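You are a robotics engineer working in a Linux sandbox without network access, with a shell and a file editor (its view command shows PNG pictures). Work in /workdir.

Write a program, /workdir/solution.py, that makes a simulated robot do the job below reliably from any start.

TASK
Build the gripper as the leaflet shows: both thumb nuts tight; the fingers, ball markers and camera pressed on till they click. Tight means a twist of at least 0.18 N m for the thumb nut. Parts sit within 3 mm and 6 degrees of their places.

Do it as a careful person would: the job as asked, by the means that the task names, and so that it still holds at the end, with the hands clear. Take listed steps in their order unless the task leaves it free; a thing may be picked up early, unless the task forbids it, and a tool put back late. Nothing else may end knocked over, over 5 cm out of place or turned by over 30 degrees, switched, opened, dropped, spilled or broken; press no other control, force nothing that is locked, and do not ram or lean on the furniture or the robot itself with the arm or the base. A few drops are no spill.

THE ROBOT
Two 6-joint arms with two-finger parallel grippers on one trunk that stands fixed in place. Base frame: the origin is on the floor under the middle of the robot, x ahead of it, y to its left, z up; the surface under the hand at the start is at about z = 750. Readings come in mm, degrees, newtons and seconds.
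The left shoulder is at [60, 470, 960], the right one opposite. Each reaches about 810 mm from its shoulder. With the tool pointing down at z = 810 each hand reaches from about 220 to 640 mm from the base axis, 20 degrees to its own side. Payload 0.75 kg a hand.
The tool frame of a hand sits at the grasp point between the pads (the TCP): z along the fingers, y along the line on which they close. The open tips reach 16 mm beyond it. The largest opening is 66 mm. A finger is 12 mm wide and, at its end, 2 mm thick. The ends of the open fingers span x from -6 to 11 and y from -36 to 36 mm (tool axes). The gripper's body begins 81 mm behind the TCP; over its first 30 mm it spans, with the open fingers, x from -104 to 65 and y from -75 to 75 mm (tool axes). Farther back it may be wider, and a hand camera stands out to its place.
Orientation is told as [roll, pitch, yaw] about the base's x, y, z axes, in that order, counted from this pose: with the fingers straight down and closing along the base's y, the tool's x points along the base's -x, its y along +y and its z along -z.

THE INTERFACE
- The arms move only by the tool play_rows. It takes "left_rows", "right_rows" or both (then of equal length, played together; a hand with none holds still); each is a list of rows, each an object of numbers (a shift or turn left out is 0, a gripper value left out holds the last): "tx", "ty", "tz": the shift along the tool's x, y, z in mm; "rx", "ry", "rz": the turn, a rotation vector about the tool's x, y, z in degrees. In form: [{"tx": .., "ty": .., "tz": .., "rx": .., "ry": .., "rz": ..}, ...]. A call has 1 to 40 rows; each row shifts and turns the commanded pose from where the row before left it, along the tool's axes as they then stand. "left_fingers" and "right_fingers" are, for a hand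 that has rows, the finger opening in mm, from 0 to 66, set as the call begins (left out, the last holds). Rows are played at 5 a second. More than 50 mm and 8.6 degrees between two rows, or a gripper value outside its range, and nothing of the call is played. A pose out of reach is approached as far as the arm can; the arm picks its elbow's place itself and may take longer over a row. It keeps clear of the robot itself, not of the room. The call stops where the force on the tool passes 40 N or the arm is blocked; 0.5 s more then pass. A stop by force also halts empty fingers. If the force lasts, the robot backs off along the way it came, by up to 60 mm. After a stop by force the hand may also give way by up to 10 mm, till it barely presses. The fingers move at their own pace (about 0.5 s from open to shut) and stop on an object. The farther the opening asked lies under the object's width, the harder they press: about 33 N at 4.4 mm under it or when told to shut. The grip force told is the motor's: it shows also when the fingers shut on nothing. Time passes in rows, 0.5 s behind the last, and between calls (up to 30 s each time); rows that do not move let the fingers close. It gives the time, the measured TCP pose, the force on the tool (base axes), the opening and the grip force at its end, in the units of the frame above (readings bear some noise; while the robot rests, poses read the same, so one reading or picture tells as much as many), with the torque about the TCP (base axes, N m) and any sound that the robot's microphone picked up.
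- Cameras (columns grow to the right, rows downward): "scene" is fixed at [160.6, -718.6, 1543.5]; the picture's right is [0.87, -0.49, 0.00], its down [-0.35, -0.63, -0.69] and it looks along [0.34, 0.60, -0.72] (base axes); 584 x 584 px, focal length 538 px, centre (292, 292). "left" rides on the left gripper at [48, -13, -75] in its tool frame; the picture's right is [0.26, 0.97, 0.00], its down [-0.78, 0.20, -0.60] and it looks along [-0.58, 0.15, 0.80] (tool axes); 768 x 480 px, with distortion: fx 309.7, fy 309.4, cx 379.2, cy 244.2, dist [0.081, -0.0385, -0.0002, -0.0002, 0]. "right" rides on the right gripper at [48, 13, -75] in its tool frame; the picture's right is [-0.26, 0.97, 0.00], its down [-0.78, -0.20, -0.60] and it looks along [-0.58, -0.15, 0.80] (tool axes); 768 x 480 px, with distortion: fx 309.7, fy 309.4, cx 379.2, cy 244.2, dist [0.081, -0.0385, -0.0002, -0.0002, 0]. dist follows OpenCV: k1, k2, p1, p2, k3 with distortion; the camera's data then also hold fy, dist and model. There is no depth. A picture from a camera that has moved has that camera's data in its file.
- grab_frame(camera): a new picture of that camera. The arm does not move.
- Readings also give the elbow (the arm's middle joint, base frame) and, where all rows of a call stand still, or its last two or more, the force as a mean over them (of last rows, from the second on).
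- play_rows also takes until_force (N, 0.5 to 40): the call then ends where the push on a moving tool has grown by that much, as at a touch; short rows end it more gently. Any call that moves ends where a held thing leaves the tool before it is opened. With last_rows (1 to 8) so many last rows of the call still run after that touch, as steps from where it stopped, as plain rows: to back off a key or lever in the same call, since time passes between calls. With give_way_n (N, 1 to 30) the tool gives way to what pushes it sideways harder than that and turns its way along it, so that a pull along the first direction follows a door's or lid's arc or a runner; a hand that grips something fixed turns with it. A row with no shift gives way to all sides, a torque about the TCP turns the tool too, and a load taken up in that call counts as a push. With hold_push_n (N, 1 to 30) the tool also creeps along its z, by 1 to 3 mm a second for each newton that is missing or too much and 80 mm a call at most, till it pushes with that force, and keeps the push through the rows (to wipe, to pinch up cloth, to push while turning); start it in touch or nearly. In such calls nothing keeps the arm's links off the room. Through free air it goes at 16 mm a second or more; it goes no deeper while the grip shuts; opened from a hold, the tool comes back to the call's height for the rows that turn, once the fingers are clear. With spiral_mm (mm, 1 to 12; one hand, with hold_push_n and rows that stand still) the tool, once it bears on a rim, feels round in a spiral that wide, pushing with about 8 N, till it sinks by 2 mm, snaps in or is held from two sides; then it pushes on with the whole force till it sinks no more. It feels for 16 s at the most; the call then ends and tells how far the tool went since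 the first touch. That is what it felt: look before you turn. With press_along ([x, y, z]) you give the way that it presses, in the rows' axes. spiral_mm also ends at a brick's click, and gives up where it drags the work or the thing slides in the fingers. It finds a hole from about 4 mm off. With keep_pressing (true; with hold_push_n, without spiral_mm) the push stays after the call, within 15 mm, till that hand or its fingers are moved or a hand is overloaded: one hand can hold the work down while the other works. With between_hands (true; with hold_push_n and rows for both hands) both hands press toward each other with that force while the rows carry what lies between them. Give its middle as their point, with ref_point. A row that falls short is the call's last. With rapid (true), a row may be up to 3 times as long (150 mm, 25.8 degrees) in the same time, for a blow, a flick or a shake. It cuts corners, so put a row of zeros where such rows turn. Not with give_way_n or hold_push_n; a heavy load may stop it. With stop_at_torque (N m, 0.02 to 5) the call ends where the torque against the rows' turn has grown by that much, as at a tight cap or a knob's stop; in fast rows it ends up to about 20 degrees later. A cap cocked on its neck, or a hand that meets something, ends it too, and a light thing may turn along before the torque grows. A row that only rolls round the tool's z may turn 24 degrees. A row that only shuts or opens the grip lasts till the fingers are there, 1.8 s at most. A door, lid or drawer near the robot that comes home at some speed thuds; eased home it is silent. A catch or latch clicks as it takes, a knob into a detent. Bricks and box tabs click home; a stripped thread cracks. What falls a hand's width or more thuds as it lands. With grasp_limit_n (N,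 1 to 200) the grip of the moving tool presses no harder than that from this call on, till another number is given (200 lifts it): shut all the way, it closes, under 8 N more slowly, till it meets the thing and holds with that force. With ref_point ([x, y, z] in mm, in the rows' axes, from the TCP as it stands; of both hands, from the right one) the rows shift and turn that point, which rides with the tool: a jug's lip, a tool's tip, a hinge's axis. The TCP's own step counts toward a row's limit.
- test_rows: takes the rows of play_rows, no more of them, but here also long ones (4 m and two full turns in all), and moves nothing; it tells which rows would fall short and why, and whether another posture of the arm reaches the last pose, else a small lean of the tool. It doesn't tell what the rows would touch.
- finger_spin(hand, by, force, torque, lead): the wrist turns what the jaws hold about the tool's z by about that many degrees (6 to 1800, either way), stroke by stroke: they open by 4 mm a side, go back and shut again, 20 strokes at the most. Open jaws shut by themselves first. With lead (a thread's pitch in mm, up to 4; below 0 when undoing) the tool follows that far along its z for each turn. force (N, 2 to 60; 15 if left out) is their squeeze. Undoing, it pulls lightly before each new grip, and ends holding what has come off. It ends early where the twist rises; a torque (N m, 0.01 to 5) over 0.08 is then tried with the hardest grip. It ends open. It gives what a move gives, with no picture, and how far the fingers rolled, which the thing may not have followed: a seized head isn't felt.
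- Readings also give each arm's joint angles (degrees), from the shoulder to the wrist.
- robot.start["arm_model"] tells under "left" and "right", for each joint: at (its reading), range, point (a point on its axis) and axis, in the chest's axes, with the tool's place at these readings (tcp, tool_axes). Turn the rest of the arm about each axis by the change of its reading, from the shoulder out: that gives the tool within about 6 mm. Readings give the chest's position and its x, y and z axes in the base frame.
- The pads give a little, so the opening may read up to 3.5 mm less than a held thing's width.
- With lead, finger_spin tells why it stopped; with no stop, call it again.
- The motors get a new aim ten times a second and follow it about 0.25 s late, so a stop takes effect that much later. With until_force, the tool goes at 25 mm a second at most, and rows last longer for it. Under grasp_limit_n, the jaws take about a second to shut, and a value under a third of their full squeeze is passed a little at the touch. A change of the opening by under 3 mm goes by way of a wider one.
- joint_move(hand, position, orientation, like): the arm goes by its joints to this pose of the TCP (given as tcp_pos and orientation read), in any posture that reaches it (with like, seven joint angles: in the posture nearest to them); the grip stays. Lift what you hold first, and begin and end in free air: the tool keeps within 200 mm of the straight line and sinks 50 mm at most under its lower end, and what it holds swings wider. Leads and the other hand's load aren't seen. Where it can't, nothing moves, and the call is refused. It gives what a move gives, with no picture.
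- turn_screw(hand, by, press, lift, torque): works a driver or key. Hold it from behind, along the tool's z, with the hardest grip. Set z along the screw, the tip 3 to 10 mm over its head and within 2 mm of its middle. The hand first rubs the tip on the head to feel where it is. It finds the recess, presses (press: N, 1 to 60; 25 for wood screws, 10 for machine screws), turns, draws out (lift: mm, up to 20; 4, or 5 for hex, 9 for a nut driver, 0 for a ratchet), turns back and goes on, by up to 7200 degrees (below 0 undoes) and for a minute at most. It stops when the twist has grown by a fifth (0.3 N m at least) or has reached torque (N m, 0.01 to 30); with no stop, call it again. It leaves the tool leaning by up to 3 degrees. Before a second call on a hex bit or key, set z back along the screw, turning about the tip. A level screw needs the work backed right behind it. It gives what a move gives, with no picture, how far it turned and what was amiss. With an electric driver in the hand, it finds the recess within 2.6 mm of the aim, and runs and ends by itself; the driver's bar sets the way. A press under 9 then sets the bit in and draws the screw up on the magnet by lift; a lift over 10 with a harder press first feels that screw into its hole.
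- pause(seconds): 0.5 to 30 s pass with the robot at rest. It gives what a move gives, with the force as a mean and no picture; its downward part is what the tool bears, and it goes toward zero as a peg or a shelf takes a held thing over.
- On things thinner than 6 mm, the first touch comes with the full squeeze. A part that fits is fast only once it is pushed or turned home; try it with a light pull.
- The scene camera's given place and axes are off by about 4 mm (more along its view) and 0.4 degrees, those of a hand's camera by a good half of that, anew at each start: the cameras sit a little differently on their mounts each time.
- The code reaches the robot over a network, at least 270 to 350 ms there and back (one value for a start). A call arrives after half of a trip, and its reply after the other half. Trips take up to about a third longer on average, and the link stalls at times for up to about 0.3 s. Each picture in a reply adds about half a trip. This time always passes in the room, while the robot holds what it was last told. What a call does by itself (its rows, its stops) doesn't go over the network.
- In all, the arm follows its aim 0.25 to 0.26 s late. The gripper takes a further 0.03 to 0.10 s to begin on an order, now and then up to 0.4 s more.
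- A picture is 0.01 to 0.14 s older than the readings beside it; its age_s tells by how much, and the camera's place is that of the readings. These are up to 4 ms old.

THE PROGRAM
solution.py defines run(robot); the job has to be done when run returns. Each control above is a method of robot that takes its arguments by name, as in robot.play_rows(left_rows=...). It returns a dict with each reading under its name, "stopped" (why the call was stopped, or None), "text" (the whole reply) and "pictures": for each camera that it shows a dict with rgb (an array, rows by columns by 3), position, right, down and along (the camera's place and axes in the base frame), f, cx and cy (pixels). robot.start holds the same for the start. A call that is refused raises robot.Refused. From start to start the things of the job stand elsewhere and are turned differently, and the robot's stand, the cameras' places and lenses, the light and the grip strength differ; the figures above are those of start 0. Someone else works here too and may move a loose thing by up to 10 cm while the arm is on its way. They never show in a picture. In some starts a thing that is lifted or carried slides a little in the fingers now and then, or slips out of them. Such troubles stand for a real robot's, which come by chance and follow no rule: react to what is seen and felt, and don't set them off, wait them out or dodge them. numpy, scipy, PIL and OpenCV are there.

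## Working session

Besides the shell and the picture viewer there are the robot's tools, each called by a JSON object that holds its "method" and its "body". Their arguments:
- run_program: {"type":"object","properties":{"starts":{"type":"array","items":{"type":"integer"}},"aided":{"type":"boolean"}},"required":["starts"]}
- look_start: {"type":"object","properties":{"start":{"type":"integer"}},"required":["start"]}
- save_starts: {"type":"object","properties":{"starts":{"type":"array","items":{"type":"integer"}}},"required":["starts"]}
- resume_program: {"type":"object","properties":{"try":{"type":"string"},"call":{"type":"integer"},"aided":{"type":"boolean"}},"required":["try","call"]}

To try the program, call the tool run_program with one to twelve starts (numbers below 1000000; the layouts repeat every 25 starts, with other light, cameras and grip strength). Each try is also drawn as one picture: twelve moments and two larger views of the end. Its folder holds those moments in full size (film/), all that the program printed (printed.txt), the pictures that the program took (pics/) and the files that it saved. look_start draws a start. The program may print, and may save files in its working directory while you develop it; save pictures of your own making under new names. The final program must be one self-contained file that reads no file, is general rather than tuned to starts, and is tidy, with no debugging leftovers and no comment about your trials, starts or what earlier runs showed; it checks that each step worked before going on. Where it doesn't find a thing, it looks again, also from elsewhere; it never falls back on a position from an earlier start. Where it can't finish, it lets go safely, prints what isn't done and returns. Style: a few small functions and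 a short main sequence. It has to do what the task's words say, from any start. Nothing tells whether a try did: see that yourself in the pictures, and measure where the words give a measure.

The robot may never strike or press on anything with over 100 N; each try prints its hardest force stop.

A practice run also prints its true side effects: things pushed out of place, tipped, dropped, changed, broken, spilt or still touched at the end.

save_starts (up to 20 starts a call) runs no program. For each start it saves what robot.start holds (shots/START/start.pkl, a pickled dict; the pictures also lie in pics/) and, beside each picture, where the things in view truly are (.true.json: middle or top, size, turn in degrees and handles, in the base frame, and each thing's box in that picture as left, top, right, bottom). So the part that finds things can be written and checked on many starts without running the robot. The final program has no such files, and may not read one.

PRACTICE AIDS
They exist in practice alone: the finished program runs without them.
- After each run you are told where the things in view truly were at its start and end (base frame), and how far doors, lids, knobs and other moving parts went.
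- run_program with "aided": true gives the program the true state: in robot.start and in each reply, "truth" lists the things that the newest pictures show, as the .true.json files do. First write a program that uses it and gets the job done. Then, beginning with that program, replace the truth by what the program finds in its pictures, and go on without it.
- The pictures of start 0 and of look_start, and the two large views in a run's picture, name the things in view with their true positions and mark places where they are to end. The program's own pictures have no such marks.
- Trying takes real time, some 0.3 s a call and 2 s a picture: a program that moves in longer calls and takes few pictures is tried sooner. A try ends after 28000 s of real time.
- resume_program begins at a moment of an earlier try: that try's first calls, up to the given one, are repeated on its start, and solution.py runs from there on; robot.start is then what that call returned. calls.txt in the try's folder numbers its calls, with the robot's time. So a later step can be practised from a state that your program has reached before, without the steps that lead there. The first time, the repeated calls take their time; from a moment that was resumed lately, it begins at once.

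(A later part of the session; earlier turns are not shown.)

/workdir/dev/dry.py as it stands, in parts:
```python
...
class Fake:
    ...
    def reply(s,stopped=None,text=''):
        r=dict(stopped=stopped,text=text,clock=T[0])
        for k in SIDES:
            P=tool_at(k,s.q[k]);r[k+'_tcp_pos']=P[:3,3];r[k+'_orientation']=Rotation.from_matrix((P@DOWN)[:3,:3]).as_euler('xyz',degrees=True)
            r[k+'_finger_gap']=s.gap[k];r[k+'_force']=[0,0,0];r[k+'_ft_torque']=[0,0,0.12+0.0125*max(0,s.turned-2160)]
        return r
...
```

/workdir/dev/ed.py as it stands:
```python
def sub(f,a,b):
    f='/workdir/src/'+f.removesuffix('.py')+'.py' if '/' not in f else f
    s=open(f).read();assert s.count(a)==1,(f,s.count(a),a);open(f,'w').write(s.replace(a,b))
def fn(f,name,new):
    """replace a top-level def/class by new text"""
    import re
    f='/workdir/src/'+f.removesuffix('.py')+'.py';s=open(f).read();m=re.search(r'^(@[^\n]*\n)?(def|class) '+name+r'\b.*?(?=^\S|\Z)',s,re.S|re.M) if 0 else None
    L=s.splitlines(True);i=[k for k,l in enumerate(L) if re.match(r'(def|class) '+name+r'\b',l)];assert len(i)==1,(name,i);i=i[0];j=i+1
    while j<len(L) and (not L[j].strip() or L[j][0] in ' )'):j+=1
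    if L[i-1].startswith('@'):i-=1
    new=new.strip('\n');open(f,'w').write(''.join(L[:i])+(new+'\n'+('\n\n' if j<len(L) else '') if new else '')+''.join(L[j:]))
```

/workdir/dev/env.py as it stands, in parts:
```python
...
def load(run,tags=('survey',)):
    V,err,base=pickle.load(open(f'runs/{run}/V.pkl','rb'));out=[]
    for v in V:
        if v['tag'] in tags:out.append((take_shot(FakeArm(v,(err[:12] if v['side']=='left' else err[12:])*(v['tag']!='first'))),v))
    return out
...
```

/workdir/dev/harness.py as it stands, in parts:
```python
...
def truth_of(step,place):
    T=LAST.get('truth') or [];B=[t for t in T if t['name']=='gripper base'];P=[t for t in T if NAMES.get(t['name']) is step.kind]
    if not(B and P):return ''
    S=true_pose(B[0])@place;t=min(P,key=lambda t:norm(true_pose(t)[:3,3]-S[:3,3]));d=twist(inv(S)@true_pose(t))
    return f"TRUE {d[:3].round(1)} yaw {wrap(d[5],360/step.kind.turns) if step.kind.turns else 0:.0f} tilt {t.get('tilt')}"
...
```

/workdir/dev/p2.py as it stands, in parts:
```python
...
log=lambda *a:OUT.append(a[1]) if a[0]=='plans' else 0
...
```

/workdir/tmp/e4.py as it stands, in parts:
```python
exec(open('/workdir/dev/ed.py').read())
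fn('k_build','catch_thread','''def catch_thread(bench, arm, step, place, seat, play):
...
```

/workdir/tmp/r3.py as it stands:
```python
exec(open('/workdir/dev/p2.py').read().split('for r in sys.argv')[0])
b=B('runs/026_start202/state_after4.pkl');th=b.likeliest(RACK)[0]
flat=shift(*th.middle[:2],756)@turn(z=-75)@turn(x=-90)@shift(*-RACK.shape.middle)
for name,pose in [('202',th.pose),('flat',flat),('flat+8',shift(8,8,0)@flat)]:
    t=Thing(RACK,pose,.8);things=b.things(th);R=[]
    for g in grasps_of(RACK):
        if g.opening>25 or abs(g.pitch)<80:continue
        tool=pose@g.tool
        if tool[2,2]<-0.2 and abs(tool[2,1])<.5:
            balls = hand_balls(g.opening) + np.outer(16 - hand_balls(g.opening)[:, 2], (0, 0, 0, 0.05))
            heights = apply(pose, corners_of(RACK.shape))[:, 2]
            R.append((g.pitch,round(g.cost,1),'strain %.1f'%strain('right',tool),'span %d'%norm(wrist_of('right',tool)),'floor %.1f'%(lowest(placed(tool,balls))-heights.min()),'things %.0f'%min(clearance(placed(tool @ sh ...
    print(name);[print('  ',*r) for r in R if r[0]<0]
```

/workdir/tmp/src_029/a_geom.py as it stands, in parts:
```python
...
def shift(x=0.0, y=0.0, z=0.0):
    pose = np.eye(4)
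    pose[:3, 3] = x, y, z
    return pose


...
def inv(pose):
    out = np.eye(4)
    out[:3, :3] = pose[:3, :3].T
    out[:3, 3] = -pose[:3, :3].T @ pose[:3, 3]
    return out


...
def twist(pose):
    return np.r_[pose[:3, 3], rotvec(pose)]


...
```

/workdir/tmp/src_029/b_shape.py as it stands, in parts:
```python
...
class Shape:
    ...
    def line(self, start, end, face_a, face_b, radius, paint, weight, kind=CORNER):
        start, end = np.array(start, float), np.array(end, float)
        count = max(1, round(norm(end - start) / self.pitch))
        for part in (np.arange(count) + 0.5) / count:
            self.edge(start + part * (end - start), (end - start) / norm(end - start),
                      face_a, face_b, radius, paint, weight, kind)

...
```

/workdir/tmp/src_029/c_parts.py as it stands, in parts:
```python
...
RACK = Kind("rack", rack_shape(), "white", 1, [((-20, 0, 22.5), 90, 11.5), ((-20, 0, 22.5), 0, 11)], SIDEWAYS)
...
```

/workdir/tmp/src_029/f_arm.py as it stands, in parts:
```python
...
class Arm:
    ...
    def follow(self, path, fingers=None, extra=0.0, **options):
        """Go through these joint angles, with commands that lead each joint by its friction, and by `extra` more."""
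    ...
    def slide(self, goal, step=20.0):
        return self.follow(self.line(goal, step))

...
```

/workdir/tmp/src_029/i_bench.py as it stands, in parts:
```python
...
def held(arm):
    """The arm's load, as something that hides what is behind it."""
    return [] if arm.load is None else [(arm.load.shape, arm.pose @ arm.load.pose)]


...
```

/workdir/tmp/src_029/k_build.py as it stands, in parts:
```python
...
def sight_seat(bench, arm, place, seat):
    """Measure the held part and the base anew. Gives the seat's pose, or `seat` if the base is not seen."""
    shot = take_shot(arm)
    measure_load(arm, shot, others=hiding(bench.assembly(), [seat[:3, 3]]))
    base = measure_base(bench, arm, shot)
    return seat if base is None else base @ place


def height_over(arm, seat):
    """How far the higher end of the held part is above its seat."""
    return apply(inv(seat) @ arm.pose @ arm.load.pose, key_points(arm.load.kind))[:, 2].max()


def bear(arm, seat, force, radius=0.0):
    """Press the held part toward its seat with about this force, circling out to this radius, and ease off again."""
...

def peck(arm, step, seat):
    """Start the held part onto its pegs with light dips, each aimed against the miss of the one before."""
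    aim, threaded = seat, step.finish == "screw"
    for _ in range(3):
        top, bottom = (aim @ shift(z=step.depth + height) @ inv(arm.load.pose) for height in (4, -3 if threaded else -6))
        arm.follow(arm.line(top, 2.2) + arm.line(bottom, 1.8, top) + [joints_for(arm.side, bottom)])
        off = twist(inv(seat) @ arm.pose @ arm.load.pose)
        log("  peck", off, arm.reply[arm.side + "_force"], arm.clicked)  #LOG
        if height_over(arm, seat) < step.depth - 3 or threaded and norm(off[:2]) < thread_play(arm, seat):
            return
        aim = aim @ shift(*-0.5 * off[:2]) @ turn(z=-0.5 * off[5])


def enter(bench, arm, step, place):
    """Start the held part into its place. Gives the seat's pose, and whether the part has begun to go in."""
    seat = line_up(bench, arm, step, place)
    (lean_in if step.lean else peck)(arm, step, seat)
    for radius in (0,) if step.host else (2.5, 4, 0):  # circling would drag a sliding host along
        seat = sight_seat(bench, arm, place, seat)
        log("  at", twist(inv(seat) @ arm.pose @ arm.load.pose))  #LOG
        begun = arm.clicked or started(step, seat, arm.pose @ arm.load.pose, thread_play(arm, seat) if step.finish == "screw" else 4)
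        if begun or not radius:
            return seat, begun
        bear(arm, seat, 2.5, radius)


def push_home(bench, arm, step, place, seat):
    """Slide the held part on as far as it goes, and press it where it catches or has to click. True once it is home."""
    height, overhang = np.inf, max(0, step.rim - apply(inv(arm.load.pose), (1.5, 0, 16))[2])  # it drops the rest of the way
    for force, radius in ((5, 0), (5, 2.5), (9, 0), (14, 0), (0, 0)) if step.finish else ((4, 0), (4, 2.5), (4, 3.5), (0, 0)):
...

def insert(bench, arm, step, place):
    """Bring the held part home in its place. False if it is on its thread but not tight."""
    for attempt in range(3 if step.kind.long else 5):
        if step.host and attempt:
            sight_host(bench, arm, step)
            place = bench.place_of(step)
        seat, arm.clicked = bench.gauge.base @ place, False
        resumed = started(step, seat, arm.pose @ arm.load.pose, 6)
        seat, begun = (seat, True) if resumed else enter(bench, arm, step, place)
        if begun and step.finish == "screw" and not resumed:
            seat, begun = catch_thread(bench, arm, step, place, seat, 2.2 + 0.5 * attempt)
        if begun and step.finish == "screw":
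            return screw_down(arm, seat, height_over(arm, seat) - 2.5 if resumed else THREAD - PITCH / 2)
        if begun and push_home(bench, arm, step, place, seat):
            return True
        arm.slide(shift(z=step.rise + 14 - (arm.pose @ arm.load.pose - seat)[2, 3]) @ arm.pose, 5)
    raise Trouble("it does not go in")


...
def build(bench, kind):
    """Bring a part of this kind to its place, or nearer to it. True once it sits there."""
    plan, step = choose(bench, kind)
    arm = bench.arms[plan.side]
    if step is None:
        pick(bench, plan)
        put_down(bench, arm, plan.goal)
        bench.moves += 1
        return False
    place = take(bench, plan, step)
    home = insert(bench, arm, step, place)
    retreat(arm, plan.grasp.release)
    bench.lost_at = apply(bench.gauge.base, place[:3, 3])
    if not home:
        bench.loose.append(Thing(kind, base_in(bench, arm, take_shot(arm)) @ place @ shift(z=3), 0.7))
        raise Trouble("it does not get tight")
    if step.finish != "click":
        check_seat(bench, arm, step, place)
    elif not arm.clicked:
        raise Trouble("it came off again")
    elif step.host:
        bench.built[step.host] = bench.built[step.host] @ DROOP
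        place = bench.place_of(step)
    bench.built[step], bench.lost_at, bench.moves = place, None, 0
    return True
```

```bash
cd /workdir && cat src/c_parts.py
```

```text
# ---------------------------------------------------------------- the parts (z = 0 is each one's underside)


def base_shape():
    shape = Shape(4)
    shape.box((-105, 105), (-60, 60), (0, 10), "metal", 2.3, weight=0.6, foot=0.6)
    for k in (-1, 1):
        shape.box((75 * k - 9.65, 75 * k + 9.65), (-27.7, 27.7), (10, 43.5), "black", 1)
        shape.peg(75 * k, 0, (43.5, 75), 2.85, 2, "metal")
        shape.rod(50 * k, 47, (10, 13.2), 8.95, "black")
        shape.peg(50 * k, 47, (13.2, 24.5), 3.5, 2.65, "metal")
        for y, out_x, out_y, in_x, in_y in ((0, 17.7, 17.7, 14.8, 14.8), (23.45, 28.4, 5.05, 25.5, 2.15)):
            shape.box((-out_x, out_x), sorted((y + k * in_y, y + k * out_y)), (10, 20.5), "black")
            shape.box(sorted((k * in_x, k * out_x)), (y - in_y, y + in_y), (10, 20.5), "black")
    shape.box((-9, 9), (-55, -37), (10, 27.9), "black", 1)
    shape.square_peg(0, -46, (27.9, 42), 5.15, 3.55, "metal")
    return shape.finish()


def motor_shape():
    shape = Shape(2)
    shape.box((-14.1, 14.1), (-14.1, 14.1), (0, 31.6), "metal", 1.5, spots=False)
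    shape.rod(0, 0, (31.6, 32.6), 8, "metal", 0.6)
    shape.peg(0, 0, (32.6, 52.6), 4.16, 3, "metal")
    for side in (turn(z=angle) for angle in (0, 90, 180, 270)):
        for z, up in ((7.6, -1), (25, 1)):
            shape.line(*apply(side, [(14.1, -12, z), (14.1, 12, z)]), side[:3, 0], (0, 0, up), 0, "black", 1, RIM)
        for y, z in itertools.product((-8, 0, 8), (12, 20)):
            shape.spot(apply(side, (14.1, y, z)), side[:3, 0], "black")
    return shape.finish()


def board_shape():
    shape = Shape()
    shape.box((-25, 25), (-1.5, 1.5), (0, 30), "green")
    return shape.finish()


def deck_shape():
    shape = Shape(4)
    shape.box((-85, 85), (-28, 28), (0, 6.2), "blue")
    for k in (-1, 1):
        shape.box(sorted((50.1 * k, 85 * k)), (-28, 28), (6.2, 17), "blue")
        shape.box((-50.1, 50.1), sorted((24.35 * k, 28 * k)), (6.2, 17), "blue")
        shape.box(sorted((17.3 * k, 50.1 * k)), (-9.05, 9.05), (6.2, 17), "blue")
        shape.hole(75 * k, 0, 17, 3.7, "metal")
    shape.hole(0, 0, 6.2, 5.2, "metal")
    shape.finish()
    shape.edges[(np.abs(shape.edges[:, :2]) < (60, 26)).all(1), 13] = PAINTS.index("metal")
    return shape


def pinion_shape():
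    shape = Shape(1.5)
    shape.rod(0, 0, (0, 10.5), 11.9, "brass", 0.2)
    shape.rod(0, 0, (10.5, 23.8), 6.9, "brass", foot=0.3)
    shape.hole(0, 0, 23.8, 4.2, "metal")
    shape.finish()
    shape.edges[shape.edges[:, 2] > 10.6, 13] = PAINTS.index("metal")
    return shape


def rack_shape():
    shape = Shape()
    shape.box((-30, 30), (-5.5, 5.6), (0, 10), "white", foot=0.4)
    shape.edges = [edge for edge in shape.edges if edge[1] > -5 or abs(edge[3]) < 0.5]
    shape.box((-25.6, -14.4), (-5.6, 5.6), (10, 25.8), "white", 0.5)
    shape.square_peg(-20, 0, (25.8, 41.3), 4, 3, "white")
    for x in np.arange(-27.2, 28, 3.9):
        shape.line((x - 1, -8.1, 10), (x + 1, -8.1, 10), (0, 0, 1), (0, -1, 0), 0, "white", 0.7)
        shape.line((x + 1, -5.5, 10), (x + 2.9, -5.5, 10), (0, 0, 1), (0, -1, 0), 0, "white", 0.7, RIM)
        for k in (-1, 1):
            shape.line((x + k, -8.1, 10), (x + k, -5.5, 10), (0, 0, 1), (k, 0, 0), 0, "white", 0.7, RIM)
    shape.finish()
    shape.spots[shape.spots[:, 5] == 0, 6] = PAINTS.index("metal")  # its sides lie in the shade
    return shape


def cover_shape():
    shape = Shape(4)
    shape.box((-85, 85), (-28, 28), (0, 7), "metal")
    shape.hole(0, 0, 7, 7.7, "metal")
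    for k in (-1, 1):
        shape.hole(75 * k, 0, 7, 3.65, "metal")
        shape.window(sorted((9 * k, 47 * k)), sorted((-10.15 * k, -24.55 * k)), 7, "metal")
    return shape.finish()


def nut_shape():
    shape = Shape(2)
    shape.rod(0, 0, (0, 4), 7, "brass", 0)
    shape.rod(0, 0, (4, 14), 12.5, "brass")
    shape.hole(0, 0, 14, 3.25, "metal")
    shape.hole(0, 0, 0, 3.25, "metal", up=-1)
    return shape.finish()


def finger_shape():
    shape = Shape()
    shape.box((-8, 8), (-27, 8), (0, 22), "orange", 0.5)
    shape.box((-6, 6), (-27, -7.6), (22, 62), "orange", 1)
    shape.box((6, 8.3), (-26.3, -8.3), (37, 61.3), "black", 0.5)
    return shape.finish()


def marker_shape():
    shape = Shape()
    shape.rod(0, 0, (0, 30), 7.85, "black", foot=0.3)
    shape.rod(0, 0, (30, 37), 2.5, "black", 0.5, top=0)
    shape.ball(43, 7.9, "white")
    return shape.finish()


def camera_shape():
    shape = Shape()
    shape.box((-16.9, 16.9), (-11.95, 11.95), (0, 29.8), "red", 1)
    shape.rod(0, 0, (29.8, 36), 7.8, "black")
    shape.hole(0, 0, 36, 5.45, "metal")
    return shape.finish()


def leaflet_shape():
    """The leaflet's sheet and the prop behind it; z is toward the reader."""
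    shape = Shape(100)
    for depth, low, high in ((20, 0, 297), (80, -20, 170), (160, -60, 80)):
        shape.box((-210, 210), (max(low, 0), high), (-depth, 0), "white", spots=False)
    return shape.finish()


class Kind:
    """A sort of part.

    turns: how often it looks the same in a full turn (0: it is round). grips: (point, closing way, width).
    falls: turns that bring it to its other ways of lying. wobble: how far (mm, degrees) it may lie off the bare table.
    """

    def __init__(self, name, shape, paint, turns, grips, falls=(), wobble=(2.5, 0.7)):
        self.name, self.shape, self.paint, self.turns = name, shape, paint, turns
        self.grips, self.falls, self.wobble = grips, falls, wobble
        self.long = shape.size > 100
        self.spacing, self.detail = (80, 85) if self.long else (45, 55)
        self.yields = ((0,), (0, -5, 5, -10, 10)) if self.long else ((0, -12, 12, -24, 24), (0, -8, 8))


SIDEWAYS, ENDWAYS, ASLANT = [(90, 0, 0), (-90, 0, 0)], [(0, 90, 0), (0, -90, 0)], [(17, 0, 0)]
BASE = Kind("base", base_shape(), "black", 1, [((0, 0, 19.5), 0, 35.4), ((0, 5.4, 19.5), 90, 46.2)], wobble=(1, 0.5))
MOTOR = Kind("motor", motor_shape(), "black", 4, [((0, 0, 22), 0, 28)], SIDEWAYS[:1])
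BOARD = Kind("driver board", board_shape(), "green", 2, [((0, 0, 22), 0, 50)], SIDEWAYS[:1], (4, 3))
DECK = Kind("deck", deck_shape(), "blue", 2, [((0, 0, 11), 90, 56)], ASLANT + SIDEWAYS[:1], (11, 8))
PINION = Kind("pinion", pinion_shape(), "brass", 0, [((0, 0, 21.5), 0, 14), ((0, 0, 6), 0, 23.8)], [(90, 0, 0), (110, 0, 0), (180, 0, 0)])
RACK = Kind("rack", rack_shape(), "white", 1, [((-20, 0, 22.5), 90, 11.5), ((-20, 0, 22.5), 0, 11)], SIDEWAYS)
COVER = Kind("cover", cover_shape(), "metal", 2, [((0, 0, 2), 90, 56)], ASLANT + [(0, 22, 0)], (13, 5))
NUT = Kind("thumb nut", nut_shape(), "brass", 0, [((0, 1.5, 11), 0, 25), ((0, 1.5, 5), 0, 25)], SIDEWAYS[:1])
FINGER = Kind("finger", finger_shape(), "orange", 1,
              [((0, -1, 18), 0, 16), ((1.15, -17.3, 48), 0, 14.3), ((0, -17.3, 42), 90, 19.4)], SIDEWAYS[:1] + ENDWAYS)
MARKER = Kind("ball marker", marker_shape(), "black", 0, [((0, 0, 23), 0, 16)], SIDEWAYS[:1])
CAMERA = Kind("camera", camera_shape(), "red", 2, [((0, 0, 22), 0, 34), ((0, 0, 22), 90, 24)], SIDEWAYS[:1] + ENDWAYS[:1])
PARTS = (MOTOR, BOARD, DECK, PINION, RACK, COVER, NUT, FINGER, MARKER, CAMERA)
LEAFLET = Kind("leaflet", leaflet_shape(), "white", 1, [])
LEAFLET_PRINT = [(-200, 73, 270, 290), (60, 182, 8, 72), (-85, 0, 18, 70), (-190, -135, 12, 60),
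                 *[(u - 30, u + 30, v - 22, v + 22) for u in range(-160, 161, 80) for v in (128, 218)]]


class Step:
    """One part of the leaflet: its place on the base, how deep it slides on, and from how high it must come.

    lean: the turn that dips one corner into a pocket that has no chamfer. finish: "click" or "screw".
    host: the step of a sliding part that carries this one; the place is then counted from that part.
    rim: the height above the place that the fingertips must not go below.
    """

    def __init__(self, kind, place, depth, rise=0.0, lean=None, finish=None, host=None, rim=0.0):
        self.kind, self.place, self.depth, self.rise = kind, place, depth, max(depth, rise)
        self.lean, self.finish, self.host, self.rim = lean, finish, host, rim


HALVES = (turn(z=0), turn(z=180))
RACK_STEPS = [Step(RACK, half @ shift(-8, 17.5, 50), 11, rim=12.5) for half in HALVES]
STEPS = [Step(MOTOR, shift(z=10), 10.5, lean=(5.5, -5.5)),
         Step(BOARD, shift(0, 23.45, 10), 10.5, lean=(6, -3.5)),
         Step(DECK, shift(z=44), 31),
         Step(PINION, shift(z=50), 12.6),
         *RACK_STEPS,
         Step(COVER, shift(z=61), 14, 30),
         *[Step(NUT, half @ shift(75, 0, 68), 7, finish="screw") for half in HALVES],
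         *[Step(FINGER, shift(-20, 0, 26), 15, finish="click", host=rack) for rack in RACK_STEPS],
         *[Step(MARKER, shift(x, 47, 13.2), 11.5, finish="click") for x in (-50, 50)],
         Step(CAMERA, shift(0, -46, 28), 14, finish="click")]
```

```bash
cd /workdir && cat src/g_hand.py && grep -n "def creep" -A32 src/*.py | cut -d- -f3- | head -60; grep -n "def retreat" -A22 src/*.py | cut -d- -f3-; grep -n "def started" -A12 src/*.py | cut -d- -f3-; grep -n "def measure_load" -A32 src/*.py | cut -d- -f3-; grep -n "def place_of" -A12 src/*.py | cut -d- -f3-
```

```text
# ---------------------------------------------------------------- the hand's own shape

# Sections of one finger: z, x from, x to, and its inner and outer side (from the gripping face).
FINGER_SECTIONS = np.array([[16, -5, 8.5, 0, 2.5], [0, -8, 12, 0, 7], [-20, -16, 17, 2, 14], [-40, -25, 23, 4, 21],
                            [-55, -30, 30, 5, 25], [-81, -25, 25, 0, 25]])
FINGER_OUTLINE = np.array([[-2, 0, 16.5], [8, 0, 16.5], [8, 2.5, 16.5], [-28, 9, -53], [-28, 25, -53], [19, 5, -39],
                           [23, 20, -45], [24, 7, -56], [26, 25, -57], [0, 8, -68], [15, 25, -70]])
PAD = np.array([1.5, 0, 8])  # the middle of a grip, from the TCP
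APPROACH = 65.0              # how far back along its fingers the hand waits before a grip


@functools.lru_cache(256)
def hand_balls(opening):
    """Balls (x, y, z, radius) that cover the hand, in the tool's axes."""
    balls = []
    for z in (16, 12, 8, 4, 0, -6, -12, -18, -25, -32, -40, -48, -56, -66, -76):
        low, high, inner, outer = (np.interp(-z, -FINGER_SECTIONS[:, 0], column) for column in FINGER_SECTIONS.T[1:])
        middle, half = (low + high) / 2, (high - low) / 2
        across = [(middle + part * half, inner) for part in (-1, -0.5, 0, 0.5, 1)] + [(middle + part * half, outer) for part in (-0.7, 0, 0.7)]
        balls += [(x, k * (opening / 2 + y), z, 0) for x, y in across for k in (-1, 1)]
    balls += [(x, y, -97, 16) for x in (-12, 12) for y in np.linspace(-61, 61, 9)]
    balls += [(54, y, -78, 14) for y in (-13, 13)] + [(35, 0, -90, 12)]
    balls += [(x, y, z, 22) for x, z in ((-83, -120), (-80, -140), (-50, -145)) for y in (-8, 8)]
    balls += [(0, 0, z, 42) for z in (-135, -170, -205)]
    return np.array(balls, float)


def take_shot(arm):
    """A new picture of the arm's camera, with the fingers marked as hiding what is behind them."""
    reply = arm.robot.grab_frame(camera=arm.side)
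    arm.listen(reply)
    shot = Shot(reply["pictures"][arm.side], arm.camera(), arm.white)
    arm.white = shot.white
    for k in (-1, 1):
        shot.cover(apply(inv(shot.pose) @ arm.pose, (FINGER_OUTLINE + (0, arm.gap / 2, 0)) * (1, k, 1)), 5)
    return shot


def view_pose(arm, target, distance, ray, fits):
    """A tool pose from which the camera sees the target along (about) this ray, clear of the fingers and their load."""
    sight = arm.mount[:3, :3] @ (0, -0.33 if arm.load is None else -0.55, 1)
    outward, options = heading(target - shoulder(arm.side)), []
    for swing, tilt, roll in itertools.product((0, -40, 40), range(-10, 65, 10), range(-150, 151, 30)):
        tool = turn(z=outward + swing) @ turn(y=-tilt) @ DOWN @ turn(z=roll)
        way = tool[:3, :3] @ sight / norm(sight)
        tool[:3, 3] = target - distance * way - tool[:3, :3] @ arm.mount[:3, 3]
        cost = strain(arm.side, tool) + (acos(way @ ray / norm(ray)) / 12) ** 2
        if cost < np.inf:
            options.append((cost + np.abs(joints_for(arm.side, tool) - arm.q)[3:].sum() / 150, tool))
    return next((tool for _, tool in sorted(options, key=lambda option: option[0]) if fits(tool)), None)


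class Gauge:
    """A Kalman filter for the errors of both arms' readings and for the pose of the base, fed by pictures of the base."""

    ARM_SPREAD = [0.7, 0.7, 0.7, 2.5, 2.5, 2.5, 2.2, 2.2, 2.2, 0.3, 0.3, 0.3]
    NOISE = np.diag(np.square([0.5, 0.5, 0.5, 0.2, 0.2, 0.12]))

    def __init__(self):
        self.errors = np.zeros(24)
        self.spread = np.diag(np.square(self.ARM_SPREAD * 2 + [40, 40, 2, 0.1, 0.1, 10]))
        self.base = None

    def share(self, side):
        return slice(0, 12) if side == "left" else slice(12, 24)

    def loosen(self, distance, angle):
        self.spread[24:, 24:] += np.diag(np.square([distance, distance, 0, 0, 0, angle]))

    def rates(self, arm):
        """How the base's apparent pose changes with each unknown."""
        rates, seen = np.zeros((6, 30)), inv(self.base) @ arm.camera()
        changes = [twist(seen @ inv(arm.camera(step)) @ self.base) / 0.01 for step in 0.01 * np.eye(12)]
        rates[:, self.share(arm.side)], rates[:, 24:] = np.array(changes).T, np.eye(6)
        return rates

    def prior(self, arm):
        rates = self.rates(arm)
        return self.base, np.linalg.inv(rates @ self.spread @ rates.T + self.NOISE)

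    def learn(self, arm, pose, stiffness):
        """Take in a fit that was made with `prior`. Gives the fitted pose as the corrected camera sees it."""
        weight, seen = self.prior(arm)[1], inv(arm.camera()) @ pose
        gain = self.spread @ self.rates(arm).T @ weight
        change = gain @ twist(inv(self.base) @ pose)
        self.spread -= gain @ (np.linalg.inv(weight) - np.linalg.inv(stiffness)) @ gain.T
        self.spread[:24, :24] += np.diag(np.square(0.015 * np.array(self.ARM_SPREAD * 2)))
        self.errors += change[:24]
        self.base = self.base @ untwist(change[24:])
        return arm.camera() @ seen
src/j_moves.py:11:def creep(arm, goal, way, points, tolerance, tries=3):
    """Stop exactly at a pose, with every joint ready to go on in the direction `way`.

    Joints with friction can't make small corrections, so each try backs off and comes again with a better command.
    """
    q = joints_for(arm.side, goal)
    ahead = joints_for(arm.side, shift(*6 * np.array(way)) @ goal) - q
    sense = np.where(ahead < 0, -1, 1)
    back = sense * np.maximum(np.abs(ahead), 0.55)
    for k in range(tries):
        end = q - arm.errors[:6] + arm.sag + FRICTION * sense
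        if not arm.play([end - back - 2 * FRICTION * sense] * 2 + [end - back * part for part in np.linspace(0.8, 0, 6)]):
            return
        off = gap_between(arm.pose, goal)[0]
        arm.sag = np.clip(arm.sag + (q - arm.q) * (0.85 if off > 2.2 else 0.5), SAG - 3, SAG + 3)
        log("   creep", round(miss(arm, goal, points), 2), twist(inv(goal) @ arm.pose))  #LOG
        if miss(arm, goal, points) < tolerance * (1 + 0.25 * k) and off < 2.5:
            return


def retreat(arm, opening):
    """Open the jaws and draw the hand back along its fingers."""
    arm.let_go(opening)
    arm.slide(arm.pose @ shift(z=-APPROACH), 9)


# ---------------------------------------------------------------- searching


def refit(bench, shot, thing):
    """Mend a thing's pose from a close shot. False if it is not there any more."""
    kind, others = thing.kind, hiding(bench.things(thing)[1:], [thing.middle])
    known = [other for other in bench.loose if other.sure and other is not thing]
src/j_moves.py:31:def retreat(arm, opening):
    """Open the jaws and draw the hand back along its fingers."""
    arm.let_go(opening)
    arm.slide(arm.pose @ shift(z=-APPROACH), 9)


# ---------------------------------------------------------------- searching


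def refit(bench, shot, thing):
    """Mend a thing's pose from a close shot. False if it is not there any more."""
    kind, others = thing.kind, hiding(bench.things(thing)[1:], [thing.middle])
    known = [other for other in bench.loose if other.sure and other is not thing]
    fits = [fit_thing(shot, kind, thing.pose, others)]
    if fits[0].score < (0.55 if thing.sure and thing.upright else 0.7):
        level = max(TABLE, lowest(balls_of(thing)) - kind.wobble[0] - 4)
        fits += [fit for fit in detect(shot, kind, spots_near(thing.middle, 25, 25, level), True, 2, others)
                 if possible(bench, fit) and not any(overlap(fit, other) for other in known)][:1]
        fits += [fit_thing(shot, kind, fit.pose, others, 20) for fit in fits if kind.long]
    best = max(fits, key=lambda fit: fit.score + 0.04 * (fit is fits[0]) + 0.04 * fit.upright)
    if kind is NUT and best.upright and shows_boss(shot, best.pose):
        best = fit_thing(shot, kind, best.pose @ shift(z=18) @ turn(x=180), others)
    if best.upright and not kind.long:  # one view tells depth poorly, but nothing stands inside the table
src/i_bench.py:214:def started(step, seat, pose, play=4.0):
    """Whether a part at this pose has begun to go into its place."""
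    points = apply(inv(seat) @ pose, key_points(step.kind))
    return (pose[2, 2] > 0.95 and norm(points.mean(0)[:2]) < play
            and -4 < points[:, 2].max() < step.depth + (2 if step.finish == "screw" else -3))


def possible(bench, thing):
    """Whether a loose part can be there: not inside the assembly, unless it is going into its place."""
    return (clearance(balls_of(thing) * (1, 1, 1, 0), bench.assembly()) > -4
            or any(started(step, bench.seat_of(step), thing.pose) for step in bench.open_steps(thing.kind)))


src/j_moves.py:132:def measure_load(arm, shot, lying=None, others=()):
    """Mend the pose of the part in the hand from a shot. False if it is not seen there.

    A part that was just taken is less well known, and may still be turned as it was `lying` (tool axes).
    """
    load, pad, fits = arm.load, arm.pose @ shift(*PAD), []
    guesses = [(load.pose, (0.7, 0.4, 0.7, 0.6, 1.2, 0.6) if lying is None else (2, 1, 1.5, 1.2, 3, 1.5), 2), (load.pose, (5, 1, 5, 2, 12, 3), 14)]
    if lying is not None and abs(rotvec(lying @ inv(load.pose))[0]) > 6:
        guesses.append((lying, (3, 2, 3, 5, 4, 2), 8))
    for guess, spread, tries in guesses:
        pose, match, _ = best_fit(shot, [(load.shape, shift(*-PAD) @ guess)], belief(pad, *spread), others, tries, (12, 7, 4, 2))
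        fits.append((match, pose @ shift(*-PAD) @ guess))
        if fits[0][0] > 0.62:
            break
    match, pose = max(fits, key=lambda fit: fit[0] + 0.06 * (fit is fits[0]))
    log("  load", load.kind.name, [round(fit[0], 2) for fit in fits], twist(inv(pad) @ pose @ inv(load.pose) @ shift(*PAD)), "gap", arm.gap)  #LOG
    keep(shot, "load", [(load.shape, pose)])  #LOG
    if match > 0.35:
        load.pose = inv(arm.pose) @ pose
    return match > 0.35


def check_load(arm, lying=None):
    """Take a shot that shows the part in the hand, and mend its pose."""
    for _ in range(2):
        shot = take_shot(arm)
        if measure_load(arm, shot, lying):
            return shot
        arm.slide(shift(z=12) @ arm.pose, 4)
    raise Trouble("it does not lie in the jaws as it should")


def check_place(bench, arm, thing):
src/i_bench.py:19:    def place_of(self, step):
        return step.place if step.host is None else self.built[step.host] @ step.place

    def seat_of(self, step):
        return self.gauge.base @ self.place_of(step)

    def open_steps(self, kind):
        return [step for step in STEPS if step.kind is kind and step not in self.built]

    def likeliest(self, kind):
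        """The best seen loose parts of a kind, as many as are still needed."""
        parts = sorted((thing for thing in self.loose if thing.kind is kind), key=lambda thing: -thing.score - thing.sure)
        return parts[:len(self.open_steps(kind))]
```

```bash
cd /workdir && cat src/f_arm.py | sed -n 1,260p
```

```text
# ---------------------------------------------------------------- the arms

SIDES = {"left": 1, "right": -1}
UPPER_ARM, FOREARM, HAND = np.array([59.55, 0, 300]), 300.0, 199.75
REACH = 595.0
LIMITS = np.array([[-170, -100, 14, -125, 10, -166], [170, 68.6, 172, 125, 121, 166]])
SAG = np.array([0, -1.15, -0.55, 0, -0.05, 0])           # degrees from a resting joint to its command
FRICTION = np.array([0.2, 0.65, 0.5, 0.25, 0.22, 0.45])  # degrees by which a moving joint trails
STIFFNESS = np.array([150, 160, 160, 20, 20, 10])        # N m a radian
TRUNK = (865, 910, 960, 1000), (208, 187, 150, 130)      # heights, and the least x of the hand's body at each


def shoulder(side):
    return np.array([60, 470 * SIDES[side], 960.0])


def links(side, q):
    """The frames of the six joints and of the tool."""
    spin = -SIDES[side]
    steps = (shift(*shoulder(side)) @ turn(z=spin * q[0]), turn(y=q[1]), shift(*UPPER_ARM) @ turn(y=q[2]),
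             shift(z=FOREARM) @ turn(z=spin * q[3]), turn(y=q[4]), turn(z=spin * q[5]), shift(z=HAND))
    return list(itertools.accumulate(steps, np.matmul))


def tool_at(side, q):
    return links(side, q)[-1]


def wrist_of(side, tool):
    return tool[:3, 3] - HAND * tool[:3, 2] - shoulder(side)


def joints_for(side, tool):
    wrist, upper, spin = wrist_of(side, tool), norm(UPPER_ARM), -SIDES[side]
    span = np.clip(norm(wrist), 60, upper + FOREARM - 0.01)
    kink = heading(UPPER_ARM[[2, 0]])
    swing = heading(wrist)
    lean = heading((wrist[2], norm(wrist[:2]))) - kink - acos((upper ** 2 + span ** 2 - FOREARM ** 2) / (2 * upper * span))
    bend = 180 + kink - acos((upper ** 2 + FOREARM ** 2 - span ** 2) / (2 * upper * FOREARM))
    rest = (turn(z=swing) @ turn(y=lean + bend)).T @ tool
    return np.array([spin * swing, lean, bend, spin * heading(rest[:, 2]), acos(rest[2, 2]), spin * heading((-rest[2, 0], rest[2, 1]))])


def crowding(gap, wanted):
    return np.inf if gap < 0 else 6 * max(0, 1 - gap / wanted) ** 2


def strain(side, tool):
    """How awkward a pose is for the arm: 0 is easy, infinite is out of reach."""
    span = norm(wrist_of(side, tool))
    if span > REACH:
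        return np.inf
    q, body = joints_for(side, tool), apply(tool, [(0, -35, -80), (0, 35, -80), (0, 0, -150)])
    if (q < LIMITS[0]).any() or (q > LIMITS[1]).any():
        return np.inf
    excess = np.array([(span - 560) / 25, (q[1] - 66) / 0.7, (abs(q[5]) - 140) / 20, (30 - q[4]) / 15, abs(q[3]) / 90]).clip(0)
    return excess @ excess + crowding((body[:, 0] - np.interp(body[:, 2], *TRUNK)).min(), 20)


def give(side, q, point, force):
    """By how many degrees the commands must lie beyond the joints for the hand to push with this force at this point."""
    frames = links(side, q)
    axes = [frame[:3, 1] if k in (1, 2, 4) else -SIDES[side] * frame[:3, 2] for k, frame in enumerate(frames[:6])]
    torque = [np.cross(point - frame[:3, 3], force) @ axis / 1000 for frame, axis in zip(frames, axes)]
    return np.degrees(torque / STIFFNESS)


def read_pose(reply, side):
    pose = shift(*reply[side + "_tcp_pos"])
    pose[:3, :3] = Rotation.from_euler("xyz", reply[side + "_orientation"], degrees=True).as_matrix()
    return pose @ DOWN


def camera_pose(picture):
    pose = shift(*picture["position"])
    pose[:3, :3] = Rotation.from_matrix(np.array([picture["right"], picture["down"], picture["along"]]).T).as_matrix()
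    return pose


class Trouble(Exception):
    """Something did not work."""


class Stuck(Trouble):
    """An arm did not get where it was sent."""


class Arm:
    """One arm. `errors` holds the offsets of its six joint readings and of its camera's mount."""

    def __init__(self, robot, side, errors):
        self.robot, self.side, self.errors = robot, side, errors
        self.mount = inv(read_pose(robot.start, side)) @ camera_pose(robot.start["pictures"][side])
        self.load, self.origin = None, None  # the part in the jaws, and its pose when it was taken
        self.sag, self.white, self.clicked = SAG, None, False
        self.note(robot.start)
        self.command, self.astray = self.raw, True
        self.played = 0  # rows since the command was last known exactly; it wanders a little with each

    def note(self, reply):
        self.raw = joints_for(self.side, read_pose(reply, self.side))
        self.gap = reply[self.side + "_finger_gap"]
        self.reply = reply
        self.listen(reply)

    def listen(self, reply):
        """Keep track of whether the held part has clicked home, and not come off again."""
        for sound in re.findall(r"\b(snap|pop)\b", reply["text"].partition("heard")[2]):
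            self.clicked = sound == "snap"

    @property
    def q(self):
        return self.raw + self.errors[:6]

    @property
    def pose(self):
        return tool_at(self.side, self.q)

    def camera(self, change=np.zeros(12)):
        return tool_at(self.side, self.q + change[:6]) @ self.mount @ untwist(self.errors[6:] + change[6:])

    def play(self, commands, fingers=None, **options):
        """Send joint commands as rows. False if the robot stopped on the way."""
        rows, last = [], tool_at(self.side, self.command)
        for q in commands:
            goal = tool_at(self.side, q)
            rolls = norm(twist(inv(last) @ goal)[:5]) < 1e-5
            count = int(max(np.divide(gap_between(last, goal), (49, 23.5 if rolls else 8.4)))) + 1
            for pose in [blend(last, goal, (k + 1) / count) for k in range(count)]:
                rows.append(dict(zip(("tx", "ty", "tz", "rx", "ry", "rz"), twist(inv(last) @ pose).round(4).tolist())))
                last = pose
        if fingers is not None:
            options[self.side + "_fingers"] = float(np.clip(fingers, 0, 66))
        self.played += len(rows)
        for first in range(0, len(rows), 40):
            self.note(self.robot.play_rows(**{self.side + "_rows": rows[first:first + 40]}, **options))
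            stopped = bool(self.reply["stopped"]) or "short" in self.reply["text"]
            self.command, self.astray = self.raw if stopped else commands[-1], self.astray or stopped
            if self.load is not None and (self.gap < 4 or "left the tool" in self.reply["text"]):
                self.origin = None
                raise Trouble("it slipped out of the jaws")
            if stopped:
                return False
        return True

    def jump(self, q):
        """Go by the joints, in free air. This also makes the command known again."""
        command = q - self.errors[:6] + self.sag
        goal = tool_at(self.side, command)
        angles = Rotation.from_matrix((goal @ DOWN)[:3, :3]).as_euler("xyz", degrees=True)
        try:
            self.note(self.robot.joint_move(hand=self.side, position=goal[:3, 3].tolist(), orientation=angles.tolist(),
                                            like=np.insert(command, 2, 0).tolist()))
        except self.robot.Refused:
            log("jump refused")  #LOG
            return
        self.astray, self.played = bool(self.reply["stopped"]), 0
        self.command = self.raw if self.astray else command

    def follow(self, path, fingers=None, extra=0.0, **options):
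        """Go through these joint angles, with commands that lead each joint by its friction, and by `extra` more."""
        lead, here, commands = np.clip(self.command - self.raw, self.sag - 1.6 * FRICTION, self.sag + 1.6 * FRICTION), self.q, []
        for q in path:
            lead = np.clip(lead + 2.5 * (q - here), np.minimum(lead, self.sag - FRICTION), np.maximum(lead, self.sag + FRICTION))
            commands.append(q - self.errors[:6] + lead)
            here = q
        return self.play(np.array(commands) + extra, fingers, **options)

    def line(self, goal, step=20.0, start=None, angle=6.0):
        """Joint angles along a straight line of the tool."""
        start = self.pose if start is None else start
        count = int(max(np.divide(gap_between(start, goal), (step, angle)))) + 1
        return [joints_for(self.side, blend(start, goal, (k + 1) / count)) for k in range(count)]

    def slide(self, goal, step=20.0):
        return self.follow(self.line(goal, step))

    def set_fingers(self, opening):
        self.play([self.command] * 3, opening)

    def let_go(self, opening):
        """Open the jaws, with the joints pushing neither way."""
        self.load = None
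        self.play([self.raw + self.sag] * 3, opening)
```

```bash
cd /workdir && cat dev/build.py; ls runs | tail -32 | tr '\n' ' '; ls runs/028_* runs/027_* | grep -E "state|runs" | tr '\n' ' ' | cut -c1-1500; cat dev/dev*.py 2>/dev/null | head -90
```

```text
import glob,sys,re
src=''.join(open(f).read() for f in sorted(glob.glob('/workdir/src/*.py')))
if sys.argv[1]=='final':
    src=''.join(l for l in src.splitlines(True) if not l.rstrip().endswith('#LOG'))
else:src+=open('/workdir/dev/harness.py').read()+open(sys.argv[1]).read()
compile(src,'solution.py','exec');open('/workdir/solution.py','w').write(src);print(len(src.splitlines()),'lines')
026_start207 026_start211 026_start212 026_start214 026_start216 026_start222 026_start223 027_start216 028_start300 028_start304 028_start308 028_start309 028_start310 028_start313 028_start315 028_start317 028_start318 028_start319 028_start320 028_start321 029_start400 029_start401 029_start402 029_start403 029_start404 029_start405 029_start406 029_start407 029_start408 029_start409 029_start410 029_start411 runs/027_start216: runs/028_start300: state_after0.pkl state_after1.pkl state_after10.pkl state_after11.pkl state_after12.pkl state_after13.pkl state_after2.pkl state_after3.pkl state_after4.pkl state_after5.pkl state_after6.pkl state_after7.pkl state_after8.pkl state_after9.pkl state_base.pkl state_survey.pkl runs/028_start304: state_after0.pkl state_after1.pkl state_after10.pkl state_after11.pkl state_after12.pkl state_after13.pkl state_after2.pkl state_after3.pkl state_after4.pkl state_after5.pkl state_after6.pkl state_after7.pkl state_after8.pkl state_after9.pkl state_base.pkl state_survey.pkl runs/028_start308: state_after0.pkl state_after1.pkl state_after10.pkl state_after11.pkl state_after12.pkl state_after13.pkl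 state_after2.pkl state_after3.pkl state_after4.pkl state_after5.pkl state_after6.pkl state_after7.pkl state_after8.pkl state_after9.pkl state_base.pkl state_survey.pkl runs/028_start309: state_after0.pkl state_after1.pkl state_after10.pkl state_after11.pkl state_after12.pkl state_after13.pkl state_after2.pkl state_after3.pkl state_after4.pkl state_after5.pkl state_after6.pkl state_after7.pkl state_after8.pkl state_after9.pkl state_base.pkl state_survey.pkl runs/028_start310: state_after0.pkl state_after1.pkl state_after10.pkl state_after11.pkl state_after12.pkl state_after13.pkl state_after2.pkl state_after3.pkl state_after4.pkl state_after5.pkl state_after6.pkl state_after7.pkl state_after8.pkl state_after9.pkl state_base.pkl state_survey.pkl runs/028_start31
```

```bash
cd /workdir && cat > tmp/ed30.py <<'EOF'
exec(open('/workdir/dev/ed.py').read())
sub('k_build','''def peck(arm, step, seat):
    """Start the held part onto its pegs with light dips, each aimed against the miss of the one before."""
    aim, threaded = seat, step.finish == "screw"
''','''def peck(arm, step, seat):
    """Start the held part onto its pegs with light dips, each aimed against the miss of the one before."""
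    aim, threaded = seat @ shift(y=0.6 * (step.kind is RACK)), step.finish == "screw"  # a rack keeps off the pinion
''')
sub('k_build','''def enter(bench, arm, step, place):''','''def hug_wall(arm, step, seat):
    """Take the held rack down along the outer wall of its slot, where its teeth clear the pinion's."""
    stops = [(0, 1, step.depth - 5), (0, 3.5, step.depth - 6), (0, 3, 2), (0, 0.5, 2)]
    poses = [arm.pose] + [seat @ shift(*stop) @ inv(arm.load.pose) for stop in stops]
    arm.follow([q for a, b in zip(poses, poses[1:]) for q in arm.line(b, 1.3, a, 2)])
    log("  hugged", twist(inv(seat) @ arm.pose @ arm.load.pose), arm.reply[arm.side + "_force"])  #LOG


def enter(bench, arm, step, place):''')
sub('k_build','''        bear(arm, seat, 2.5, radius)


def push_home''','''        bear(arm, seat, 2.5, radius)
        if step.kind is RACK and height_over(arm, seat) > step.depth - 5:
            hug_wall(arm, step, seat)


def push_home''')
sub('k_build','''def insert(bench, arm, step, place):''','''def centre_host(bench, arm, step):
    """Slide a rack back to its place in the slot, by the finger that has just clicked onto it and is still held."""
    place = step.host.place @ step.place
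    seat = bench.gauge.base @ place
    for tries_left in (3, 2, 1, 0):
        seat = sight_seat(bench, arm, place, seat)
        off = (inv(seat) @ arm.pose @ arm.load.pose)[0, 3]
        log("  centre", twist(inv(seat) @ arm.pose @ arm.load.pose), truth_of(step.host, step.host.place))  #LOG
        if abs(off) < 1.4 or not tries_left or not arm.clicked:
            break
        arm.slide(shift(*-off * seat[:3, 0]) @ arm.pose, 1)
    bench.built[step.host] = step.host.place @ shift(off)


def insert(bench, arm, step, place):''')
sub('k_build','''    home = insert(bench, arm, step, place)
    retreat''','''    home = insert(bench, arm, step, place)
    if step.host:
        centre_host(bench, arm, step)
    retreat''')
EOF
python tmp/ed30.py && python tmp/r3.py 2>&1 | cut -c1-120 | head -50
```

```text
202
   -120 11.2 strain 0.1 span 552 floor 1.5 things 24 self -0.3 pick inf
   -120 12.1 strain 0.1 span 551 floor 3.1 things 24 self -0.8 pick inf
   -110 7.5 strain 1.0 span 584 floor 0.0 things 29 self 0.8 pick 10.3
   -110 9.8 strain 0.9 span 583 floor 2.3 things 30 self 0.4 pick 6.0
   -110 7.5 strain 0.8 span 582 floor 4.1 things 31 self 1.5 pick 2.4
   -100 5.1 strain inf span 617 floor 0.8 things 10 self 1.9 pick inf
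   -100 5.6 strain inf span 617 floor 3.2 things 11 self 2.2 pick inf
   -100 6.1 strain inf span 616 floor 5.1 things 12 self 2.7 pick inf
   -90 4.3 strain inf span 653 floor 1.8 things -14 self 3.0 pick inf
   -90 5.3 strain inf span 652 floor 4.3 things -13 self 3.7 pick inf
   -90 6.1 strain inf span 652 floor 6.3 things -12 self 4.0 pick inf
   -80 4.3 strain inf span 689 floor 2.1 things -24 self 4.3 pick inf
   -80 5.3 strain inf span 689 floor 4.6 things -24 self 4.4 pick inf
   -80 6.1 strain inf span 689 floor 6.6 things -24 self 4.4 pick inf
flat
   -120 11.2 strain 0.1 span 567 floor -0.5 things 34 self -0.3 pick inf
   -120 12.1 strain 0.1 span 566 floor 1.2 things 34 self -0.8 pick inf
   -110 7.5 strain inf span 601 floor -2.0 things 27 self 0.8 pick inf
   -110 9.8 strain inf span 601 floor 0.4 things 29 self 0.4 pick inf
   -110 7.5 strain inf span 600 floor 2.3 things 30 self 1.5 pick 25.0
   -100 5.1 strain inf span 637 floor -1.0 things 3 self 1.9 pick inf
   -100 5.6 strain inf span 636 floor 1.4 things 4 self 2.2 pick inf
   -100 6.1 strain inf span 636 floor 3.4 things 5 self 2.7 pick inf
   -90 4.3 strain inf span 673 floor 0.1 things -10 self 3.0 pick inf
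   -90 5.3 strain inf span 673 floor 2.6 things -10 self 3.7 pick inf
   -90 6.1 strain inf span 673 floor 4.6 things -10 self 4.0 pick inf
   -80 4.3 strain inf span 709 floor -0.9 things -18 self 4.3 pick inf
   -80 5.3 strain inf span 710 floor 1.5 things -18 self 4.4 pick inf
   -80 6.1 strain inf span 710 floor 3.5 things -18 self 4.4 pick inf
flat+8
   -120 11.2 strain 0.5 span 578 floor -0.5 things 24 self -0.3 pick inf
   -120 12.1 strain 0.5 span 577 floor 1.2 things 25 self -0.8 pick inf
   -110 7.5 strain inf span 612 floor -2.0 things 17 self 0.8 pick inf
   -110 9.8 strain inf span 611 floor 0.4 things 18 self 0.4 pick inf
   -110 7.5 strain inf span 610 floor 2.3 things 20 self 1.5 pick inf
   -100 5.1 strain inf span 647 floor -1.0 things -7 self 1.9 pick inf
   -100 5.6 strain inf span 647 floor 1.4 things -6 self 2.2 pick inf
   -100 6.1 strain inf span 646 floor 3.4 things -6 self 2.7 pick inf
   -90 4.3 strain inf span 683 floor 0.1 things -18 self 3.0 pick inf
   -90 5.3 strain inf span 683 floor 2.6 things -18 self 3.8 pick inf
   -90 6.1 strain inf span 683 floor 4.6 things -18 self 4.0 pick inf
   -80 4.3 strain inf span 719 floor -0.9 things -26 self 4.3 pick inf
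   -80 5.3 strain inf span 720 floor 1.5 things -26 self 4.4 pick inf
   -80 6.1 strain inf span 720 floor 3.5 things -26 self 4.4 pick inf
```

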